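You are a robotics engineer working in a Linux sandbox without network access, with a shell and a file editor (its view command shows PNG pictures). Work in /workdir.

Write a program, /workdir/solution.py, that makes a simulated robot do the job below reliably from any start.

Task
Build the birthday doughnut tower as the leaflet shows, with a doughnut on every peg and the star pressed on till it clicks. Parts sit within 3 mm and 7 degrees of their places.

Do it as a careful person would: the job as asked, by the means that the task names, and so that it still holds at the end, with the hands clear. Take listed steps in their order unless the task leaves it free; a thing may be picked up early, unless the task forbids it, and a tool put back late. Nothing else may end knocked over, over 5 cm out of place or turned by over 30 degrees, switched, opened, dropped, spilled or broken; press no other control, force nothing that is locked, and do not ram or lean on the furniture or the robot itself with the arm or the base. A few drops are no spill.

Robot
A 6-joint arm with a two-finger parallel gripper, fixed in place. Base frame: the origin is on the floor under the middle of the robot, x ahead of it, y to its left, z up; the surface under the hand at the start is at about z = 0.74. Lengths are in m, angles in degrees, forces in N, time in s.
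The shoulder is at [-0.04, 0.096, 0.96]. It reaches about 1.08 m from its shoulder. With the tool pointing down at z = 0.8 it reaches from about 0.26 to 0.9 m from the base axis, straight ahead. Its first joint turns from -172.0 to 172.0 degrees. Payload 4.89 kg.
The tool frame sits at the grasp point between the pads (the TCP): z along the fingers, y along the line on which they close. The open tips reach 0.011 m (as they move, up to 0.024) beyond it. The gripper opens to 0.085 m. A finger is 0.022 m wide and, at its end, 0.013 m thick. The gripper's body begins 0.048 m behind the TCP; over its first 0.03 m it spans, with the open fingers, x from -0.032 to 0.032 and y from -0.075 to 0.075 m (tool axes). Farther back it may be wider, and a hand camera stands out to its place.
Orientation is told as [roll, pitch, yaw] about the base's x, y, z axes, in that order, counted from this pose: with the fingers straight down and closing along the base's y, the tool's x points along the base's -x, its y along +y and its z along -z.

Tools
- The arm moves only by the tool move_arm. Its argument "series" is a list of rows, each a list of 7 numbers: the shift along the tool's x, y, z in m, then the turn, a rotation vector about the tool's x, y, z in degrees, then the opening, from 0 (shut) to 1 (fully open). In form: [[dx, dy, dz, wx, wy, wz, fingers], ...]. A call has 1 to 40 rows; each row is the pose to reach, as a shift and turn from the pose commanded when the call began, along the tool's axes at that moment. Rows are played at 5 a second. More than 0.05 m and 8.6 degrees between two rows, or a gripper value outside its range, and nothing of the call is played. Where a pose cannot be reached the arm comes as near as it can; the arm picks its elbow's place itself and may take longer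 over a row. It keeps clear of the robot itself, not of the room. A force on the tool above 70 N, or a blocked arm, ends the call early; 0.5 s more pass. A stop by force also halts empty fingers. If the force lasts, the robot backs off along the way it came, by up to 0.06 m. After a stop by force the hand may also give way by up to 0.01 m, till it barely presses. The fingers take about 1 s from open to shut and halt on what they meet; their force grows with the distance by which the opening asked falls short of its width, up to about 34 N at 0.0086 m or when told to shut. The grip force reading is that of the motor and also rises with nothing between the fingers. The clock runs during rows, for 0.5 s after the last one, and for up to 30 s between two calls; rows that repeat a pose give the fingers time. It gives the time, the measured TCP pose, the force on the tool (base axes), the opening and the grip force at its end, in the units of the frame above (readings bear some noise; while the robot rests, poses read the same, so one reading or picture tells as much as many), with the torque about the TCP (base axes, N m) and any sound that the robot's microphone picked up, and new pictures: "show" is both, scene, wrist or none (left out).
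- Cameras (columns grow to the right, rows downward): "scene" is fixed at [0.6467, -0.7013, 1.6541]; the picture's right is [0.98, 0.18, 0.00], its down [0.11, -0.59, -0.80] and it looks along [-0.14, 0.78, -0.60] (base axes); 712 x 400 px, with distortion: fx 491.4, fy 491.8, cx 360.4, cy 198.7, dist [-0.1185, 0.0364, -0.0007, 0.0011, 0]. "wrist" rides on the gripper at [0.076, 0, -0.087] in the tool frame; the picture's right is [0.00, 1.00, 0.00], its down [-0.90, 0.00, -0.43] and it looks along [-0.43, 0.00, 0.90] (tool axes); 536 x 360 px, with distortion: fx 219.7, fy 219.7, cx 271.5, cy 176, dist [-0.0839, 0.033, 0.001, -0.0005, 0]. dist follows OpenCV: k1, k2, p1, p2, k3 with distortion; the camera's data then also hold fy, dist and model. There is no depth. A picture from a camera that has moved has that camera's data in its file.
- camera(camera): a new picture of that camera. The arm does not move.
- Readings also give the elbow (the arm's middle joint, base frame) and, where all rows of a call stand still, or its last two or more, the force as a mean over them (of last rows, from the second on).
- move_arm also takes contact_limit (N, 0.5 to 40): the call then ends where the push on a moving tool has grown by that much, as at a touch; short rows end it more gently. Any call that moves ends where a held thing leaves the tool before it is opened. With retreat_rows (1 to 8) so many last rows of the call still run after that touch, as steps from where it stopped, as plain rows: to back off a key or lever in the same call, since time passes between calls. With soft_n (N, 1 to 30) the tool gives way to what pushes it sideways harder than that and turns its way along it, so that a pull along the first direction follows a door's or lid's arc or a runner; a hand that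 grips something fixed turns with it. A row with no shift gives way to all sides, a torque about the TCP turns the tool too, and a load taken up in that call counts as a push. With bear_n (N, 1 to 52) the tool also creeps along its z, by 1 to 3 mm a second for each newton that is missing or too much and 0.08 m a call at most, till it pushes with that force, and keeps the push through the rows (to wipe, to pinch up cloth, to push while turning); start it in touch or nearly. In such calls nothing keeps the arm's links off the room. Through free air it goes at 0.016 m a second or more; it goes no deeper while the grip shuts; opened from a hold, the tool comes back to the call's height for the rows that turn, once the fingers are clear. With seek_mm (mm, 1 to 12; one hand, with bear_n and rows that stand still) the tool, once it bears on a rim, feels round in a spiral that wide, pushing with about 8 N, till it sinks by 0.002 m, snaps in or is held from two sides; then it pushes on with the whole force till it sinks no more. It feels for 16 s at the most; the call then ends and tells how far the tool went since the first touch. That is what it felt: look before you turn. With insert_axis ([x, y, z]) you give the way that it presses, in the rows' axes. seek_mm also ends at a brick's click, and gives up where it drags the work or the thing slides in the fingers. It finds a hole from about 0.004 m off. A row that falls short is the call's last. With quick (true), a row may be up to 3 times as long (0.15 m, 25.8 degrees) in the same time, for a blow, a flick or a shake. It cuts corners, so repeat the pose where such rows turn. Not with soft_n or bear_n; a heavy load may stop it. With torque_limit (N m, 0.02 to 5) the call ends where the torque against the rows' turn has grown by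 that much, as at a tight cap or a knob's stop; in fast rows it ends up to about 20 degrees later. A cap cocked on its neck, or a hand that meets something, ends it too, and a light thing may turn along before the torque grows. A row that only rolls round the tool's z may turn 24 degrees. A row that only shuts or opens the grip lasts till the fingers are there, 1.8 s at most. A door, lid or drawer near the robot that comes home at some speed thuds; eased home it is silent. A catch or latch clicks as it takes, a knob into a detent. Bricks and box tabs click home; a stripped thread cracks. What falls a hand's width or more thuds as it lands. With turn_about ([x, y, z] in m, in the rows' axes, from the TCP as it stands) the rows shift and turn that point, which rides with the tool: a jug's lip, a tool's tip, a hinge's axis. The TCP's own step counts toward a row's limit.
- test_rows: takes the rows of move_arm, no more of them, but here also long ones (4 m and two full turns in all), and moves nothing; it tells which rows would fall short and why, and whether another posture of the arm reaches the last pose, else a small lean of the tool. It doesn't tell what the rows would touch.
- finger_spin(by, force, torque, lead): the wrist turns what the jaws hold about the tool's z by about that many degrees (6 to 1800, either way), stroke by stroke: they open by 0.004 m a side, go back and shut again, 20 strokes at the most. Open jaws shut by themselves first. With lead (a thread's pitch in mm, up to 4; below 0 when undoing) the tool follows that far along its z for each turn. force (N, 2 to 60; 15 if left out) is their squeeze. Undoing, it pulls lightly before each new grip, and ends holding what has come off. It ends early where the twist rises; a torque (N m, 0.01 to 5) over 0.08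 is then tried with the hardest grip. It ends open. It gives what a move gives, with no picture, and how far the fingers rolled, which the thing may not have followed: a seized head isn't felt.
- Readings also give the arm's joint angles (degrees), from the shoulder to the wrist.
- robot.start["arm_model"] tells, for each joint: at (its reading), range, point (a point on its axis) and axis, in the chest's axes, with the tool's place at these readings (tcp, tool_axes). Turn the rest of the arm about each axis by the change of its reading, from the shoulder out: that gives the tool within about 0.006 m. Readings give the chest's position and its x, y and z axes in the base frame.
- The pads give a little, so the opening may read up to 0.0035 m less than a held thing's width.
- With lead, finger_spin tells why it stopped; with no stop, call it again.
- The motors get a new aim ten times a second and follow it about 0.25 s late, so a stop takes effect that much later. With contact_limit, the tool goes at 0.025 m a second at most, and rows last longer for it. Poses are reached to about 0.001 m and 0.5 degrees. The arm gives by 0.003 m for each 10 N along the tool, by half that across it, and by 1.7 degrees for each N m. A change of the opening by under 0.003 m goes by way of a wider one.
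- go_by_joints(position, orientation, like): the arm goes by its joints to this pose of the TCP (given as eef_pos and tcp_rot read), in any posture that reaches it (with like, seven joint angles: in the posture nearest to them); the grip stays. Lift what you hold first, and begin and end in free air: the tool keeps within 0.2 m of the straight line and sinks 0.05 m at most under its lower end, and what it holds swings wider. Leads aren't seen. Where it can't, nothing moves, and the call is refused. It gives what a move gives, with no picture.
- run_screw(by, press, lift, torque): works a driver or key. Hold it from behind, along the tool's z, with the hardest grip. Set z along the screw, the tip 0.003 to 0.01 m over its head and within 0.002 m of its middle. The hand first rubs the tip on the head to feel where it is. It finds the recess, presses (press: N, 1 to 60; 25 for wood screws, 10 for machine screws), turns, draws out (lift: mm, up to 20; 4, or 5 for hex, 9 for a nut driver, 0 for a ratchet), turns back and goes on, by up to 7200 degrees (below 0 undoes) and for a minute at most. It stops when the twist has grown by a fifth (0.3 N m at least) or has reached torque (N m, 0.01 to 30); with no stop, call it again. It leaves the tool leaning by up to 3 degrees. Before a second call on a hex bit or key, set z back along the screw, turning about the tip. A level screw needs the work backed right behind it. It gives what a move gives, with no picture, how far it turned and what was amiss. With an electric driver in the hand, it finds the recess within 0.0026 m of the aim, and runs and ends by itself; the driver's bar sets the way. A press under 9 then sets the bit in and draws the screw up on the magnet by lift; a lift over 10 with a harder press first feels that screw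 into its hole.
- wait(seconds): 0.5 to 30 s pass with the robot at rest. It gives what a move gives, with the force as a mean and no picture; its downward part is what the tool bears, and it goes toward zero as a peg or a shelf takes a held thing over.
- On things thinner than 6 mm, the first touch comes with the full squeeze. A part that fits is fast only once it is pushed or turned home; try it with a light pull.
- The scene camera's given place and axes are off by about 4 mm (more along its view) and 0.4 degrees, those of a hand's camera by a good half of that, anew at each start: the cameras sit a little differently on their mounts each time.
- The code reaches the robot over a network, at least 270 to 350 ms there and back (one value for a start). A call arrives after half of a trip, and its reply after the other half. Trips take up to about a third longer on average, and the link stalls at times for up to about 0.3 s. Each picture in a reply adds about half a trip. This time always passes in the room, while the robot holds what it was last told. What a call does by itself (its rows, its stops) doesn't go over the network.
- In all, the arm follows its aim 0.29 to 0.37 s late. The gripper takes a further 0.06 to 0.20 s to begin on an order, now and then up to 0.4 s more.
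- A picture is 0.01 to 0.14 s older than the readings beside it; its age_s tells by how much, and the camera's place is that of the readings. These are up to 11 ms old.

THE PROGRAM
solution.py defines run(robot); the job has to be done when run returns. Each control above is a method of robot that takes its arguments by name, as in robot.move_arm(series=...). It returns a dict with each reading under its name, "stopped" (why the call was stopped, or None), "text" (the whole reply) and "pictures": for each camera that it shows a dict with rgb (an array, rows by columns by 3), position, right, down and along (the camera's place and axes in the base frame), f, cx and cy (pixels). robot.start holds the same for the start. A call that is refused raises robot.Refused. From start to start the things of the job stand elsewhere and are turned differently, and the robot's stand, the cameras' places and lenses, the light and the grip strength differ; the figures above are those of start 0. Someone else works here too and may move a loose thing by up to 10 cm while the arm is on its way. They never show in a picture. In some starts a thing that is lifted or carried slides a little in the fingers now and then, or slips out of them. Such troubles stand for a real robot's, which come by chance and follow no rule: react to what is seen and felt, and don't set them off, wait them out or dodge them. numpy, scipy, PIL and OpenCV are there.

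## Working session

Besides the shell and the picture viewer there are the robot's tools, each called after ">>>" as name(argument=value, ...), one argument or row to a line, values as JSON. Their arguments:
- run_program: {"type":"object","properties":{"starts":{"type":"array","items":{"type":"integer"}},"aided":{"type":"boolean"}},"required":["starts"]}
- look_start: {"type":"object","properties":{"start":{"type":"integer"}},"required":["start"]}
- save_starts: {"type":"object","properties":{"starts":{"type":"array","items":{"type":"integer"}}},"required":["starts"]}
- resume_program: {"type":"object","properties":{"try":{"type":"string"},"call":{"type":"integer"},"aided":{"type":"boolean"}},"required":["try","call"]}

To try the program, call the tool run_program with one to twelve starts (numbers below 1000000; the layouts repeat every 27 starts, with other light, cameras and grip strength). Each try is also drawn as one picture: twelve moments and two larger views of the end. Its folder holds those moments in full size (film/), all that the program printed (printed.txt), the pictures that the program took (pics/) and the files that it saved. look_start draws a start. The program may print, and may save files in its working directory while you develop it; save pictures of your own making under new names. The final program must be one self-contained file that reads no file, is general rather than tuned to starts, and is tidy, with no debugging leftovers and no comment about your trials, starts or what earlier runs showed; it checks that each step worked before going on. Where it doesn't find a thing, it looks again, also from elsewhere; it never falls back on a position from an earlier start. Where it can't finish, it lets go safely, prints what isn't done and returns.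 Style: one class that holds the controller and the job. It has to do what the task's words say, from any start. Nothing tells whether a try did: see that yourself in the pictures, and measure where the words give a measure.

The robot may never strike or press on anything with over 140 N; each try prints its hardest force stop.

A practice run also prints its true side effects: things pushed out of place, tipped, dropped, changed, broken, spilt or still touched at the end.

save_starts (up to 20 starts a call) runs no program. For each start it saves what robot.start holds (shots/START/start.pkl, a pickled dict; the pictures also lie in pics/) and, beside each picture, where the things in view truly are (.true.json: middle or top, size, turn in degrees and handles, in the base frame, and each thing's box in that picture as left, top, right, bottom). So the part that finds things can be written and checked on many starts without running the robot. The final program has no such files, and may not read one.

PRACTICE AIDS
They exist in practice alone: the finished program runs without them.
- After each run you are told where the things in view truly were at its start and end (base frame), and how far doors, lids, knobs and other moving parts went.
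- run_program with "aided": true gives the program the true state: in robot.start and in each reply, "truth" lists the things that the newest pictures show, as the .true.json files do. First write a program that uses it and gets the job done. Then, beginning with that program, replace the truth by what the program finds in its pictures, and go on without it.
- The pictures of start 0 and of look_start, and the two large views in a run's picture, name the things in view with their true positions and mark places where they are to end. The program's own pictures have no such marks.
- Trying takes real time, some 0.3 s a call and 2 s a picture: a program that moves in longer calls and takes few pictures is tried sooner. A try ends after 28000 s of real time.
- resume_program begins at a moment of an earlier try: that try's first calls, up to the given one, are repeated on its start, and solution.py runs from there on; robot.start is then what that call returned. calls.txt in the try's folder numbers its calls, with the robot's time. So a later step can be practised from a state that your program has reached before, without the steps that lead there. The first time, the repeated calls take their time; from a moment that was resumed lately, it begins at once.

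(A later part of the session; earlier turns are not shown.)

```bash
cd /workdir && wc -l src/*.py && cat mk.sh
```

```text
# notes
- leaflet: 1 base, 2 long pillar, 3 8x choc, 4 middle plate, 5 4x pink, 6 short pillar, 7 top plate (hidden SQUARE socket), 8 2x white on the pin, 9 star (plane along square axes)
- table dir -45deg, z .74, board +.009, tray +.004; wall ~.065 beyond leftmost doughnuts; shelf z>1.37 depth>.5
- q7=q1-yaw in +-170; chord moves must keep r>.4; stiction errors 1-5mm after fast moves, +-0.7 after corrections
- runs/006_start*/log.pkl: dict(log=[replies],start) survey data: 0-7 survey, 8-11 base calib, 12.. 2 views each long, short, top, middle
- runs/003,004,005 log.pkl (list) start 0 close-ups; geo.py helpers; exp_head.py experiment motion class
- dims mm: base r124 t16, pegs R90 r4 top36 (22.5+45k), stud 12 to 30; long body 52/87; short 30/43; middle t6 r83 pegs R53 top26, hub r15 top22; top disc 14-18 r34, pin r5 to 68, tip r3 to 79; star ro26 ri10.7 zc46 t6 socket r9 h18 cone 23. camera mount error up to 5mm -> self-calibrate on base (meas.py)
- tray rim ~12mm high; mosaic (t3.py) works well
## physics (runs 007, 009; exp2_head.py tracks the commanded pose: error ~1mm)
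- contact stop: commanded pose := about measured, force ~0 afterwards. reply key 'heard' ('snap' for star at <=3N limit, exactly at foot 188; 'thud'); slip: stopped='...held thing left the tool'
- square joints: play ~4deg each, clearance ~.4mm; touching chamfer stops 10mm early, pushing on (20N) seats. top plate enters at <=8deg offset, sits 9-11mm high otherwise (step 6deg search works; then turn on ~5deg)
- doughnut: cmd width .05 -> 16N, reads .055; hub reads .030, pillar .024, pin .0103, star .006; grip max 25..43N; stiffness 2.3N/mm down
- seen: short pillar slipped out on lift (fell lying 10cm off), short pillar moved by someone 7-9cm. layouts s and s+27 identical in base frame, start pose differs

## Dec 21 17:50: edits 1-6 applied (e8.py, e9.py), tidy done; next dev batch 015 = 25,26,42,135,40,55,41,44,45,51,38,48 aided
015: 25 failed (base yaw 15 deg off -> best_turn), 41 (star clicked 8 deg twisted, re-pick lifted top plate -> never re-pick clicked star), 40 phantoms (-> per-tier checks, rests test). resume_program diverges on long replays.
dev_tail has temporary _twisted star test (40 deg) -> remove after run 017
final_a built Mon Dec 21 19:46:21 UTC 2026: route drift, reach(), weighted standoff correction
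  196 src/a_geometry.py
  109 src/b_hand.py
  294 src/c_vision.py
  257 src/d_scene.py
  182 src/e_plan.py
  690 src/f_job.py
 1728 total
#!/bin/bash
cd /workdir
cat src/[a-f]_*.py > solution.py
[ "$1" != final ] && cat dev_tail.py >> solution.py
[ "$1" = stress ] && cat stress_tail.py >> solution.py
python -m py_compile solution.py && wc -l solution.py
```

```bash
cd /workdir && cat src/f_job.py
```

```text
# ---------------------------------------------------------------- the job

# The leaflet's steps in their order: the part that gives the frame, and the places in that frame (mm).
STEPS = {
    'long pillar': ('base', [UP * 16]),
    'chocolate': ('base', [peg + UP * 16 for peg in BASE_PEGS]),
    'middle plate': ('base', [UP * 68]),
    'pink': ('middle plate', [peg + UP * 6 for peg in MIDDLE_PEGS]),
    'short pillar': ('base', [UP * 90]),
    'top plate': ('base', [UP * 120]),
    'white': ('top plate', [UP * 18, UP * 41]),
    'star': ('top plate', [UP * 68]),
}
# How far (mm) each part goes down over its peg.
ENTRY = {'long pillar': 14, 'chocolate': 20, 'middle plate': 35, 'pink': 20, 'short pillar': 13, 'top plate': 13,
         'white': 61, 'star': 11}
# The tilt at which a part lies on the table, or from which a doughnut topples onto its underside.
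LYING = {'long pillar': 90, 'short pillar': 90, 'top plate': 116, 'star': 96, **dict.fromkeys(DOUGHNUTS, 72)}
# Where fits of two parts cover the same pixels, the larger part is the likelier one.
HEAD_START = {'middle plate': 0.3, 'top plate': 0.2, 'long pillar': 0.15}
# How far the tool may have to turn a part over its place to find the fit.
SWEEP = {'top plate': 105}
# Manners of coming to a part and of leaving it: (opening beyond its width, slant of the way, cost).
PICKING = ((16 * MM, 0, 0), (11 * MM, 0, 0.3), (7 * MM, 0, 0.9), (11 * MM, 0.8, 1.2), (7 * MM, 0.8, 1.8))
RELEASING = ((9 * MM, 0, 0), (6 * MM, 0, 0.4), (42 * MM, 0, 1.5))
# Rounds of stations over the table: (radius, bearings, tilt).
SURVEYS = ([(0.52, (5, 30, 55, 80), 0), (0.58, (80, 55, 30, 5), 22)],
           [(0.42, (-15, 17, 42, 67, 95), -8), (0.62, (70, 45, 18, -10), 10)])
# The least share of a thing's outline that the pictures must bear out.
PASS_SCORE = 0.4
# How far from its place a part may be measured and pass.
FIT = 2.6 * MM
# Points on the tool by which two of its poses are told apart.
TELLTALES = np.array([[0, 0, 0], [0.06, 0, 0], [0, 0, -0.1]])


class TowerBuilder:
    """Finds the parts and builds the tower step by step.

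    A step that goes wrong raises RuntimeError; the builder then looks again and makes a new plan.
    """

    def __init__(self, robot):
        self.robot = robot
        self.held, self.clicked = None, False
        self.read(robot.start)
        self.command, self.opening = self.tool, FULL_OPENING
        self.gain, self.mount = np.ones(3, np.float32), np.eye(4)
        self.things, self.room, self.tried, self.tier = [], [], [], []
        self.table = self.chart = self.relief = self.lost = None
        self.surveys = 0

    # ------------------------------------------------------------ moving

    def read(self, reply):
        attitude = Rotation.from_euler('xyz', reply['tcp_rot'], degrees=True).as_rotvec(degrees=True)
        self.tool, self.width = shift(reply['eef_pos']) @ turn(attitude) @ FINGERS_DOWN, reply['width']
        sounds = str(reply.get('heard'))
        if 'snap' in sounds or 'pop' in sounds:
            self.clicked = sounds.rfind('snap') > sounds.rfind('pop')

    def play(self, poses, opening=None, **options):
        """Runs the tool through the poses, and gives the last reply. Only a touch that was asked for may end it."""
        self.opening = self.opening if opening is None else opening
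        while True:
            steps = np.linalg.inv(self.command) @ np.array(poses[:40])
            turns = Rotation.from_matrix(steps[:, :3, :3]).as_rotvec(degrees=True)
            count = max(np.cumprod(np.linalg.norm(turns, axis=1) < 150).sum(), 1)
            rows = np.c_[steps[:, :3, 3], turns, np.full(len(steps), self.opening / FULL_OPENING)][:count]
            reply = self.robot.move_arm(series=rows.tolist(), **options)
            self.read(reply)
            stopped = reply['stopped'] or next((key for key in reply if 'out of reach' in key), '')
            self.command, poses = self.tool if stopped else poses[count - 1], poses[count:]
            if self.held and ('left the tool' in stopped or self.width < self.held.width - 3.5 * MM):
                self.held, self.lost = None, moved(self.held, self.tool @ self.held.pose)
                raise RuntimeError(f'the {self.lost.kind} slipped out of the fingers')
            if stopped and 'as was asked' not in stopped:
                raise RuntimeError(f'the arm was stopped: {stopped}')
            if stopped or not len(poses):
                return reply

    def slide(self, goal, step=0.01, touch=None):
        """Goes straight to the goal. With a touch (N) it stops there, and tells whether it did."""
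        start, options = self.command, {'contact_limit': touch} if touch else {}
        if not self.play([*glide(start, goal, step, 4), goal], **options)['stopped']:
            return False
        way = goal[:3, 3] - start[:3, 3]
        self.command = shift(way * ((self.tool - goal)[:3, 3] @ way) / max(way @ way, 1e-9)) @ goal
        return True

    def rise(self, height, step=0.015):
        self.slide(shift(0, 0, height) @ self.command, step)

    def balls(self, opening=None):
        """Balls that cover the hand and what it holds, in the tool's frame."""
        if self.held:
            load = carried(self.held.pose[None], part_balls(self.held))[0]
            return np.vstack([hand_balls(round(self.width / MM)), load])
        return hand_balls(round((opening or self.opening) / MM))

    def obstacles(self, but=None):
        return self.room + solids_of(self.others(but))

    def reach(self, goal, opening=None):
        """Goes to the goal if a path is free, and tells whether it did.

        A held part may slide or fall, so it gets more room, and the way down with it ends at a touch.
        """
        for margin in (0.03, 0.016, 0.007) if self.held else (0.016, 0.007):
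            route = find_route(self.command, goal, self.balls(opening), self.obstacles(), margin,
                               self.table if self.held else None)
            if route is None:
                continue
            if self.held:
                self.play(route[0])
                if self.slide(goal, 0.015, touch=8):
                    raise RuntimeError(f'the {self.held.kind} met something on the way down')
            else:
                self.play(np.concatenate(route), opening)
            return True
        return False

    def travel(self, goal, opening=None):
        if not self.reach(goal, opening):
            raise RuntimeError('no free path was found')

    # ------------------------------------------------------------ seeing

    def look(self):
        """Comes to rest and gives a view from the wrist."""
        shot = self.play([self.command] * 2, show='wrist')['pictures']['wrist']
        drift = np.linalg.inv(self.command) @ self.tool
        self.command = self.command @ shift(0.2 * drift[:3, 3]) @ turn(0.2 * rotvec_of(drift))
        return make_view(shot, self.gain, self.mount, self.tool, self.width)

    def look_at(self, point, count=3, distance=0.2):
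        opening = None if self.held else FULL_OPENING
        vantages = find_vantages(point, distance, count, self.balls(opening), self.obstacles())
        rolls = posture(np.array([self.command, *vantages])).roll
        if len(vantages) and abs(rolls[-1] - rolls[0]) < abs(rolls[1] - rolls[0]):
            vantages = vantages[::-1]
        views = [self.look() for vantage in vantages if self.reach(vantage, opening)]
        if len(views) < 2:
            raise RuntimeError('no place to look from was found')
        return views

    def survey(self):
        """Views of the whole table; each survey uses other stations than the last."""
        views, self.surveys = [], self.surveys + 1
        for radius, bearings, tilt in SURVEYS[(self.surveys - 1) % len(SURVEYS)]:
            for bearing in bearings:
                station = shift(SHOULDER + radius * heading(bearing) + 0.12 * UP) @ aim(bearing, tilt)
                station = raised(station, 0)
                free = clearance(station[None], self.balls(), self.obstacles())[0] > 0.02
                if free and self.reach(station, FULL_OPENING):
                    views.append(self.look())
        return views

    def learn_room(self):
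        """Surveys the table, calibrates the camera on the base, and finds the parts and what must be kept clear of."""
        self.slide(raised(self.command, 1.08 - self.command[2, 3]), 0.02)
        self.things, views = [], self.survey()
        gain = white_balance(views)
        self.gain = self.gain * gain
        for view in views:
            view.rgb *= gain
        self.chart = make_chart(SHOULDER + 0.55 * heading(50), 0.72, 2 * MM)
        self.room = find_leaflet(views)
        base = find_base(views, self.chart)
        if base is None:
            views += self.survey()
            base = find_base(views, self.chart)
        if base is None:
            raise RuntimeError('the base was not found')
        self.things = [base]
        close = self.look_at(middle_of(base), 4, 0.25)
        for _ in range(2):
            base, self.mount = calibrate(best_turn(base, close), close + best_views(views, middle_of(base)))
        if fit(base, close, np.zeros(6)).score < 0.65:
            raise RuntimeError('the base and its pegs were not made out')
        views += close
        for view in views:
            view.pose = view.given @ self.mount
        picture = blend(self.chart, TABLE_Z + 6 * MM, views, [view.rgb for view in views], 8)
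        edges = straight_edges(self.chart, picture.mean(2))
        self.table, self.relief = find_table(edges, SHOULDER), find_relief(self.chart, picture, edges)
        self.things = [square_up(base, self.table)]
        self.room = find_leaflet(views) + find_clutter(self.chart, picture)
        self.take_stock(views, self.chart.centre, self.chart.reach)
        leftmost = max(apply(np.linalg.inv(self.table), corners_of(thing))[:, 1].max() for thing in self.things)
        self.room += walls(self.table, find_wall(self.chart, picture.mean(2), self.table, leftmost))
        return True

    def ground(self, points):
        return TABLE_Z + read_chart(self.chart, self.relief, points)

    def others(self, but=None):
        return [thing for thing in self.things if thing is not but]

    def loose(self, kind=None):
        return [thing for thing in self.things[1:] if thing.place is None and kind in (None, thing.kind)]

    def lacking(self, kind):
        return len(STEPS[kind][1]) - sum(thing.kind == kind for thing in self.things)

    def take_stock(self, views, centre, reach, highest=0.012):
        """Checks the loose parts within reach of the centre, and searches there for those that are lacking."""
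        candidates, checked = [], set()
        for thing in self.loose():
            near = best_views(views, middle_of(thing))
            if near and np.linalg.norm((middle_of(thing) - centre)[:2]) < reach:
                checked.add(id(thing))
                candidates.append(settle(thing, near, self.others(thing)))
                if thing.kind not in DOUGHNUTS or candidates[-1].score < 0.6:
                    candidates.append(search(thing.kind, middle_of(thing), near, self.others(thing)))
        self.things = [thing for thing in self.things if id(thing) not in checked]
        self.accept([candidate for candidate in candidates if candidate.score > 0.6], views)
        chart = make_chart(centre, reach, 3 * MM)
        for kinds, tumbled, least in ((('middle plate', *DOUGHNUTS), False, 0.55), (STEPS, True, PASS_SCORE)):
            for kind in filter(self.lacking, kinds):
                for mark in MARKS[kind][:None if tumbled else 1]:
                    free = [seed for seed in seeds(mark, views, chart, highest, self.things)
                            if self.is_vacant(kind, seed) and best_views(views, seed)]
                    candidates += [search(kind, seed, best_views(views, seed), self.things, tumbled)
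                                   for seed in free[:self.lacking(kind) + 3]]
            self.accept([one for one in candidates if one.kind in kinds and one.score > least], views)

    def is_vacant(self, kind, point):
        """Whether the point is on the table and not taken by anything that could be mistaken for such a part."""
        solids = [piece for piece in self.obstacles() if piece.paint in (None, *LOOKALIKES[kind])]
        return gap_at(point, solids) > 3 * MM and apply(np.linalg.inv(self.table), point[None])[0, 0] > -0.01

    def accept(self, candidates, views):
        """Takes on the best of the candidates that rest on something and don't overlap, as far as they are lacking."""
        for thing in sorted(candidates, key=lambda one: -one.score - HEAD_START.get(one.kind, 0)):
            middle = middle_of(thing)
            rests = corners_of(thing)[:, 2].min() < TABLE_Z + 0.025 or gap_between(thing, solids_of(self.things)) < 0.01
            if rests and self.lacking(thing.kind) and self.is_vacant(thing.kind, middle):
                ranges = [np.linalg.norm(view.pose[:3, 3] - middle) for view in best_views(views, middle)]
                thing.sure = sum(far < 0.3 for far in ranges) >= 2 and len(views) < 6
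                self.things.append(thing)

    def inspect(self, thing):
        """Looks closely at a loose part; if it is gone, it counts as lost."""
        point, lacking = middle_of(thing), self.lacking(thing.kind)
        self.take_stock(self.look_at(point), point, 0.13, max(corners_of(thing)[:, 2].min() - TABLE_Z, 0.012))
        if self.lacking(thing.kind) > lacking:
            self.lost = thing

    def hunt(self, kind, *lost_at):
        """Looks for a part till it is clearly seen: where it was lost, round the tower, and over the whole table."""
        lacking = self.lacking(kind)
        for place, count in (*zip(lost_at, [3]), (middle_of(self.things[0]), 4)):
            point = np.r_[place[:2], TABLE_Z + 0.02]
            with suppress(RuntimeError):
                self.take_stock(self.look_at(point, count, 0.27), point, 0.22, self.highest_rest(point, 0.22))
            if self.lacking(kind) < lacking and all(thing.score > 0.55 for thing in self.loose(kind)):
                return
        self.take_stock(self.survey(), self.chart.centre, self.chart.reach)
        if not self.loose(kind):
            raise RuntimeError(f'the {kind} was not found')

    def highest_rest(self, point, reach):
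        """How high over the table a part near the point may have come to rest."""
        if np.linalg.norm((point - middle_of(self.things[0]))[:2]) > reach + 0.12:
            return 0.012
        return corners_of(self.tower())[:, 2].max() - TABLE_Z

    # ------------------------------------------------------------ the tower

    def built(self):
        return [self.things[0], *[thing for thing in self.things if thing.place is not None]]

    def tower(self):
        """The base with all that is built on it, as one thing."""
        base = moved(self.things[0], self.things[0].pose)
< truncated lines 279-390 >
...st[space < 0.012], poses = np.inf, []
        while len(poses) < 6 and np.isfinite(cost.min()):
            spot, floor = spots[cost.argmin()], heights[cost.argmin()].max()
            cost[np.linalg.norm(spots - spot, axis=1) < 0.06] = np.inf
            for aside in (-90, 90) if thing.kind in DOUGHNUTS else (-35, 35):
                pose = (shift(spot) @ turn(0, 0, bearing_of(spot) - 90 + aside) @ turn(tilt, 0, 0)
                        @ shift(0, 0, -MIDDLE[thing.kind] * MM))
                poses.append(shift(0, 0, floor - corners_of(moved(thing, pose))[:, 2].min()) @ pose)
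        return poses

    # ------------------------------------------------------------ handling

    def pick(self, thing, plan):
        """Takes the part, checking it just before and after."""
        tool, slant, grasp = plan.pick.tool, plan.pick.slant, plan.grasp
        self.tried.append(tool)
        self.travel(backed_off(tool, STAND_OFF, slant), plan.pick.opening)
        thing.sure = False
        seen = fit(thing, [self.look()], (4, 4, 1, 1, 1, 3), self.others(thing))
        offset = middle_of(seen) - middle_of(thing)
        if seen.score < PASS_SCORE or np.linalg.norm(offset) > 4 * MM:
            raise RuntimeError(f'the {thing.kind} is not where it was')
        # One view is less exact than the three that the plan rests on, so only a clear shift is followed.
        tool = shift(offset * ramp(np.hypot(*offset[:2]), 1.2 * MM, 2 * MM) * ramp(seen.score, 0.65, 0.8)) @ tool
        self.slide(backed_off(tool, 0.06, slant))
        if (slant and self.slide(backed_off(tool, 0.01), 5 * MM, touch=4)) or self.slide(tool, 5 * MM, touch=4):
            if distance_between(self.tool, tool) > 3 * MM:
                self.slide(backed_off(tool, STAND_OFF, slant))
                raise RuntimeError(f'the fingers met something on the way to the {thing.kind}')
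            self.rise(1.5 * MM)
        self.play([self.command], grasp.width - 6 * MM if thing.kind in DOUGHNUTS else 0)
        if not -3.5 * MM < self.width - grasp.width < 2.5 * MM:
            self.play([self.command], plan.pick.opening)
            self.slide(backed_off(tool, STAND_OFF, slant))
            raise RuntimeError(f'the fingers did not get the {thing.kind}')
        miss = (np.linalg.inv(self.tool) @ tool)[:3, 3] * [1, 0, 1]
        self.things, self.held = self.others(thing), moved(thing, shift(miss) @ np.linalg.inv(grasp.pose))
        self.held.width, self.held.solids = self.width, SOLIDS[thing.kind]
        self.lift_clear(0.015 if slant else 0.025)
        if slant:
            self.slide(backed_off(tool, STAND_OFF, slant))
        self.check_grip(self.look())

    def lift_clear(self, height):
        """Lifts the held part by a height, and off its peg if it is on one."""
        on_peg = gap_between(moved(self.held, self.tool @ self.held.pose), solids_of([self.tower()])) < 0
        self.rise(height + on_peg * ENTRY[self.held.kind] * MM, 8 * MM)

    def check_grip(self, view):
        seen = find_in_hand(self.in_hand(view)[0], view)
        if seen.score > 0.3:
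            self.held.pose = np.linalg.inv(view.tool) @ seen.pose

    def carry(self, goals, height, sweep=0):
        """Brings the held part over the best of the goals, and gives the way to put it there with a view from above."""
        for _ in range(4):
            before = self.held.pose
            put = self.best_hold(self.held, goals, Record(pose=np.linalg.inv(before), width=self.width),
                                 RELEASING, self.obstacles(), sweep=sweep)
            if put is None:
                break
            hover = shift(0, 0, height) @ put.tool
            if distance_between(hover, self.command) < 0.012 and np.linalg.norm(rotvec_of(hover.T @ self.command)) < 15:
                self.slide(hover)
            else:
                self.travel(hover)
            put.view = self.look()
            self.check_grip(put.view)
            slip = np.linalg.inv(before) @ self.held.pose
            if np.linalg.norm(slip[:3, 3]) < 3 * MM and np.linalg.norm(rotvec_of(slip)) < 4:
                return put
        raise RuntimeError(f'the {self.held.kind} cannot be put down as it is held')

    def lower(self, goal, touch):
        """Lets the held part down at the goal till it touches, and tells how far above the goal it is."""
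        self.slide(shift(0, 0, -4 * MM) @ goal @ np.linalg.inv(self.held.pose), 3 * MM, touch)
        return (self.tool @ self.held.pose - goal)[2, 3]

    def hold_over(self, goal, height):
        self.slide(shift(0, 0, height) @ goal @ np.linalg.inv(self.held.pose), 5 * MM)

    def let_go(self, opening, pose):
        """Opens, backs off, and gives the part's record."""
        thing, self.held = moved(self.held, pose), None
        self.things.append(thing)
        self.play([self.command], opening)
        self.slide(backed_off(self.command, 0.02), 7 * MM)
        self.slide(backed_off(self.command, STAND_OFF - 0.02), 0.02)
        return thing

    def set_down(self, goals):
        """Puts the held part on the table."""
        put = self.carry(goals, 0.03)
        goal = goals[put.index] @ put.spin
        self.hold_over(goal, 0.015)
        self.lower(shift(0, 0, -8 * MM) @ goal, 3)
        self.let_go(put.opening, self.tool @ self.held.pose)

    def feel_for_square(self, goal):
        """Turns the top plate step by step till its hidden socket drops over the pillar.

        The socket's lead-in twists the pillar to the end of its play; a turn on and a little back centres both.
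        """
        before = -np.inf
        for angle in range(0, SWEEP['top plate'], 5):
            height = self.lower(goal @ turn(0, 0, angle), 3)
            if height < before - 6 * MM:
                self.held.pose = np.linalg.inv(self.tool) @ shift(0, 0, -height) @ self.tool @ self.held.pose
                for more in (11, 6.5):
                    self.hold_over(goal @ turn(0, 0, angle + more), 2 * MM)
                return goal @ turn(0, 0, angle + 6.5)
            before = height
            for more in (0, 5):
                self.hold_over(goal @ turn(0, 0, angle + more), height + (ENTRY['top plate'] + 3) * MM)
        return None

    def centre_on(self, goal):
        """Centres a doughnut that has touched down. The touch tells how far from the camera it really is."""
        held = self.tool @ self.held.pose
        sight = held[:3, 3] + UP * 0.015 - apply(self.tool, CAMERA_AT[None])[0]
        farther = sight / sight[2] * np.clip((goal - held)[2, 3], -2 * MM, 2 * MM)
        self.held.pose = np.linalg.inv(self.tool) @ shift(farther / 2) @ held
        for lift in (1.2 * MM, 0.3 * MM, 0.3 * MM):
            miss = (goal - self.tool @ self.held.pose)[:3, 3]
            if np.hypot(*miss[:2]) < 0.7 * MM:
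                break
            self.slide(shift(*miss[:2], lift) @ self.command)

    def seat(self, goal):
        """Lets the held part down over its peg and presses it home; tells whether it got there."""
        kind = self.held.kind
        if kind == 'top plate':
            goal = self.feel_for_square(goal)
            if goal is None:
                return False
        self.clicked = False
        height = self.lower(goal, 3)
        if height > 4 * MM:
            height = self.lower(goal, 6)
        if kind in DOUGHNUTS:
            if height < 7 * MM:
                self.centre_on(goal)
            return height < 7 * MM
        # A square joint may need a push at its lead-in; the star is pressed only once it is over its post.
        if height < (ENTRY[kind] + (-3 if kind == 'star' else 1)) * MM:
            height = self.lower(goal, 15)
            if kind == 'star' and not self.clicked:
                self.lower(shift(0, 0, -4 * MM) @ goal, 28)
        return self.clicked or height < 4 * MM

    def install(self):
        """Puts the held part in its place on the tower."""
        kind, failures = self.held.kind, 0
        for _ in range(5):
            goals, places = self.goals(kind)
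            height = (ENTRY[kind] + LONG_SLIDE.get(kind, 0) + 10) * MM - (goals[0] - self.place_pose(kind, 0))[2, 3]
            put = self.carry(goals, height, SWEEP.get(kind, 0))
            if not self.check_tower(put.view):
                before = self.things[0].pose
                self.locate_tower()
                if self.things[0].pose is not before:
                    continue
                put = self.carry(goals, height, SWEEP.get(kind, 0))
            goal = goals[put.index] @ put.spin
            self.hold_over(goal, height - 5 * MM)
            if self.seat(goal):
                thing = self.let_go(put.opening, goal)
                thing.place = places[put.index]
                if not self.confirm(thing, [self.look()], 4 * MM):
                    raise RuntimeError(f'the {kind} does not seem to sit in its place')
                return
            self.rise((goal - self.command @ self.held.pose)[2, 3] + height, 6 * MM)
            self.locate_tower()
            failures += 1
            if failures == 2:
                break
        raise RuntimeError(f'the {kind} would not go into its place')

    def shift_aside(self, things):
        """Moves one of the parts to a free patch, upright if that can be done; tells whether a way was found."""
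        for upright_first, thing in product((True, False), things):
            if not thing.sure:
                self.inspect(thing)
                return True
            rests = self.resting_places(thing, 0 if upright_first else LYING.get(thing.kind, 0))
            plan = self.plan(thing, rests)
            if plan:
                self.pick(thing, plan)
                self.set_down(rests)
                return True
        return False

    def push_free(self, thing):
        """Pushes a part that can't be grasped into the open with shut fingers; tells whether a way was found."""
        push = find_push(thing, self.obstacles(but=thing), self.table, self.ground)
        if push is None:
            return False
        self.travel(shift(0, 0, STAND_OFF) @ push.tool, 5 * MM)
        if not self.slide(push.tool, 5 * MM, touch=4):
            self.slide(shift(push.way * (RUN_UP + PUSH)) @ push.tool, 4 * MM, touch=4)
            self.slide(shift(-push.way * RUN_UP) @ self.command)
            thing.pose = shift((self.command - push.tool)[:3, 3]) @ thing.pose
        thing.sure = False
        self.rise(STAND_OFF)
        return True

    def advance(self, kind):
        """Does the next thing that brings a part of this kind closer to its place."""
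        if self.lost:
            lost, self.lost = self.lost, None
            return self.hunt(lost.kind, middle_of(lost))
        goals, places = self.goals(kind)
        room_needed = solids_of([make_thing(kind, goal) for goal in goals])
        in_the_way = [thing for thing in self.loose() if gap_between(thing, room_needed) < 3 * MM]
        if self.shift_aside([thing for thing in in_the_way if thing.kind != kind]):
            return
        loose = sorted([thing for thing in in_the_way if thing.kind == kind] or self.loose(kind),
                       key=lambda thing: np.linalg.norm(middle_of(thing) - SHOULDER))
        if not loose:
            return self.hunt(kind)
        for thing in loose:
            if not thing.sure:
                return self.inspect(thing)
            thing.place = next((place for place in places if self.sits_at(thing, place, 1.6 * MM)), None)
            if thing.place is not None:
                return
            plan = self.plan(thing, goals, SWEEP.get(kind, 0))
            if plan:
                self.pick(thing, plan)
                return self.install()
        neighbours = [thing for thing in self.loose()
                      if thing.kind != kind and gap_between(thing, solids_of(loose)) < 0.04]
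        if not (self.shift_aside(loose) or self.shift_aside(neighbours) or any(map(self.push_free, loose))):
            for thing in loose:
                thing.sure = False
            raise RuntimeError(f'no way to grasp the {kind} was found')

    def free_hand(self):
        """Leaves the hand empty and clear of everything. A part that it holds is put on a free patch of the table."""
        if self.held:
            self.lift_clear(0.02)
            part = moved(self.held, self.tool @ self.held.pose)
            rests = self.resting_places(part, 0)
            for goals in (rests, self.resting_places(part, LYING.get(part.kind, 0))):
                if self.held:
                    with suppress(RuntimeError):
                        self.set_down(goals)
            if self.held:
                spot = rests[0][:3, 3]
                self.travel(shift(spot + 0.09 * UP) @ aim(bearing_of(spot)))
                self.slide(shift(spot) @ aim(bearing_of(spot)), 4 * MM, touch=3)
                self.let_go(self.width + 9 * MM, self.tool @ self.held.pose)
        elif clearance(self.command[None], self.balls(), self.obstacles())[0] < 0.01:
            self.slide(raised(self.command, 0.05), 0.015)

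    def persist(self, action, tries, failure):
        """Repeats an action, through whatever setbacks, till it tells that it is done."""
        setbacks = []
        for _ in range(tries):
            try:
                self.free_hand()
                if action():
                    return
            except (RuntimeError, self.robot.Refused) as setback:
                print(f'Setback: {setback}.')
                setbacks.append(str(setback))
                if setbacks.count(str(setback)) > 5:
                    break
        raise RuntimeError(failure)

    def build_tier(self, kind, places):
        """Fills places of one height. The first checks are stricter, to leave a margin where that can be had."""
        tolerances = chain((1.6 * MM, 1.8 * MM, 2 * MM), repeat(FIT))

        def work():
            if self.goals(kind)[0]:
                self.advance(kind)
                return False
            return self.check_tier(kind, next(tolerances))

        self.tier, self.tried = places, []
        self.persist(work, 4 * len(places) + 20, f'the step with the {kind} could not be finished')

    def build(self):
        undone = list(STEPS)
        try:
            self.persist(self.learn_room, 3, 'the parts could not be made out')
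            for kind, (_, offsets) in STEPS.items():
                for _, places in groupby(range(len(offsets)), key=lambda place: offsets[place][2]):
                    self.build_tier(kind, list(places))
                undone.remove(kind)
            print('The tower is built, and the star has clicked.')
        except (RuntimeError, self.robot.Refused) as setback:
            print(f'Stopped, as {setback}. Not done: {", ".join(undone)}.')
        with suppress(RuntimeError, self.robot.Refused):
            self.free_hand()
            self.slide(raised(self.command, 0.08), 0.02)


def run(robot):
    TowerBuilder(robot).build()
```

```bash
cd /workdir && sed -n 275,395p src/f_job.py
```

```text
    def tower(self):
        """The base with all that is built on it, as one thing."""
        base = moved(self.things[0], self.things[0].pose)
        base.solids = [posed(piece, np.linalg.inv(base.pose)) for piece in solids_of(self.built())]
        return base

    def in_hand(self, view):
        return [moved(self.held, view.tool @ self.held.pose)] if self.held else []

    def check_tower(self, view):
        """Whether the view shows the tower where it was."""
        tower = self.tower()
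        seen = fit(tower, [view], (5, 5, 0, 0, 0, 2), self.loose() + self.in_hand(view))
        return seen.score > PASS_SCORE and distance_between(seen.pose, tower.pose) < 2 * MM

    def locate_tower(self, views=None):
        views, tower = views or self.look_at(middle_of(self.things[0]), 3, 0.27), self.tower()
        for view in views:
            mask_out(view, [piece.points for piece in solids_of(self.in_hand(view))])
        seen = fit(tower, views, (5, 5, 0, 0, 0, 3), self.loose())
        if seen.score < 0.5:
            seen = max(seen, find_again(tower, views), key=lambda one: one.score)
        if seen.score < 0.35:
            raise RuntimeError('the tower was not found')
        change = seen.pose @ np.linalg.inv(tower.pose)
        if distance_between(seen.pose, tower.pose) > 1.2 * MM or abs(yaw_of(change)) > 0.8:
            for thing in self.built():
                thing.pose = change @ thing.pose

    def place_pose(self, kind, place):
        parent, places = STEPS[kind]
        return upright(next(thing for thing in self.things if thing.kind == parent).pose) @ shift(places[place] * MM)

    def goals(self, kind):
        """The poses that are still to be filled in the tier that is being built, and the numbers of their places."""
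        places = sorted(set(self.tier) - {thing.place for thing in self.things if thing.kind == kind})
        return [self.place_pose(kind, place) for place in places], places

    def misfit(self, thing, place):
        """The part's offset from a place, its tilt, and its twist unless it is round."""
        error, symmetry = np.linalg.inv(self.place_pose(thing.kind, place)) @ thing.pose, SYMMETRY[thing.kind]
        return error[:3, 3], tilt_of(error), wrap(yaw_of(error), symmetry) if symmetry >= 90 else 0

    def sits_at(self, thing, place, tolerance):
        """Whether the part is in a place. A tolerance under FIT is only asked of doughnuts, which can be centred."""
        offset, tilt, twist = self.misfit(thing, place)
        if thing.kind == 'star':
            # The click fixes it on its round post, and lifting it would take the top plate along.
            return self.clicked and np.linalg.norm(offset) < 6 * MM
        tolerance = tolerance if thing.kind in DOUGHNUTS else max(tolerance, FIT)
        return (np.hypot(*offset[:2]) < tolerance and abs(offset[2]) < tolerance + 1.5 * MM
                and tilt < 6 and abs(twist) < 5.5)

    def confirm(self, thing, views, tolerance):
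        """Measures a placed part; if it doesn't sit in its place, it counts as loose again.

        A plate carries the places of later parts, so it keeps its twist and half of its offset as measured.
        """
        seen = settle(thing, views, self.others(thing), 3)
        if seen.score < PASS_SCORE or not self.sits_at(seen, thing.place, tolerance):
            thing.place, thing.sure = None, False
        elif thing.kind.endswith('plate'):
            offset, _, twist = self.misfit(seen, thing.place)
            thing.pose = self.place_pose(thing.kind, thing.place) @ shift(*offset[:2] / 2, 0) @ turn(0, 0, twist)
        return thing.place is not None

    def check_tier(self, kind, tolerance):
        """Looks at a finished tier from three sides before the next one covers it."""
        tier = [thing for thing in self.things if thing.kind == kind and thing.place in self.tier]
        views = self.look_at(np.mean([middle_of(thing) for thing in tier], 0), 3, 0.24 if kind == 'chocolate' else 0.19)
        if not all(map(self.check_tower, views[:2])):
            self.locate_tower()
        return all([self.confirm(thing, best_views(views, middle_of(thing)), tolerance) for thing in tier])

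    # ------------------------------------------------------------ planning

    def best_hold(self, thing, poses, grasp, manners, solids, limit=np.inf, sweep=0):
        """The best way to hold the part at one of the poses, or None. The tool may have to turn by sweep there."""
        best = None
        for index, pose in enumerate(poses):
            tools = pose @ spins(thing.kind) @ grasp.pose
            costs, choices = rate_holds(tools, moved(thing, pose), grasp.width, manners, solids, self.ground, limit)
            costs = np.max([np.roll(costs, -k) for k in range(sweep // SYMMETRY[thing.kind] + 1)], 0)
            for tried in self.tried if manners is PICKING else ():
                apart = np.linalg.norm(apply(tools, TELLTALES) - apply(tried, TELLTALES), axis=2).max(1)
                costs += ramp(-apart, -0.05, 0)
            if costs.min() < limit:
                spin, limit = costs.argmin(), costs.min()
                extra, slant, _ = manners[choices[spin]]
                best = Record(cost=limit, tool=tools[spin], opening=grasp.width + extra, slant=slant, index=index,
                              spin=spins(thing.kind)[spin])
        return best

    def plan(self, thing, goals, sweep=0):
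        """The best grasp that serves both to pick the part and to put it at one of the goals, or None."""
        best, limit, solids = None, np.inf, self.obstacles(but=thing)
        for grasp in grasps(thing.kind):
            pick = self.best_hold(thing, [thing.pose], grasp, PICKING, solids, limit - grasp.cost)
            put = pick and self.best_hold(thing, goals, grasp, RELEASING, solids, limit - grasp.cost - pick.cost, sweep)
            if put:
                best, limit = Record(grasp=grasp, pick=pick, put=put), grasp.cost + pick.cost + put.cost - 0.05
            if grasp.cost > limit:
                break
        return best

    def resting_places(self, thing, tilt):
        """Poses on free, flat patches of the table; a tilted part points its top to one side of the robot."""
        size = np.linalg.norm(corners_of(thing) - middle_of(thing), axis=1).max()
        spots = apply(self.table, block(np.arange(0.05 + size, 0.45, 0.02), np.arange(-1, 1, 0.02), (0,)))
        patch = [heading(angle) * size * share for angle in range(0, 360, 20) for share in (0.3, 0.65, 1)]
        heights = self.ground(spots[:, None] + patch)
        space = gaps(np.c_[spots + 0.025 * UP, np.full(len(spots), size)][:, None], self.obstacles(but=thing)).min(1)
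        cost = (np.linalg.norm(spots - middle_of(thing), axis=1) / 2 - 6 * space + 30 * np.ptp(heights, axis=1)
                + abs(np.linalg.norm((spots - SHOULDER)[:, :2], axis=1) - 0.6))
        cost[space < 0.012], poses = np.inf, []
        while len(poses) < 6 and np.isfinite(cost.min()):
            spot, floor = spots[cost.argmin()], heights[cost.argmin()].max()
            cost[np.linalg.norm(spots - spot, axis=1) < 0.06] = np.inf
            for aside in (-90, 90) if thing.kind in DOUGHNUTS else (-35, 35):
                pose = (shift(spot) @ turn(0, 0, bearing_of(spot) - 90 + aside) @ turn(tilt, 0, 0)
```

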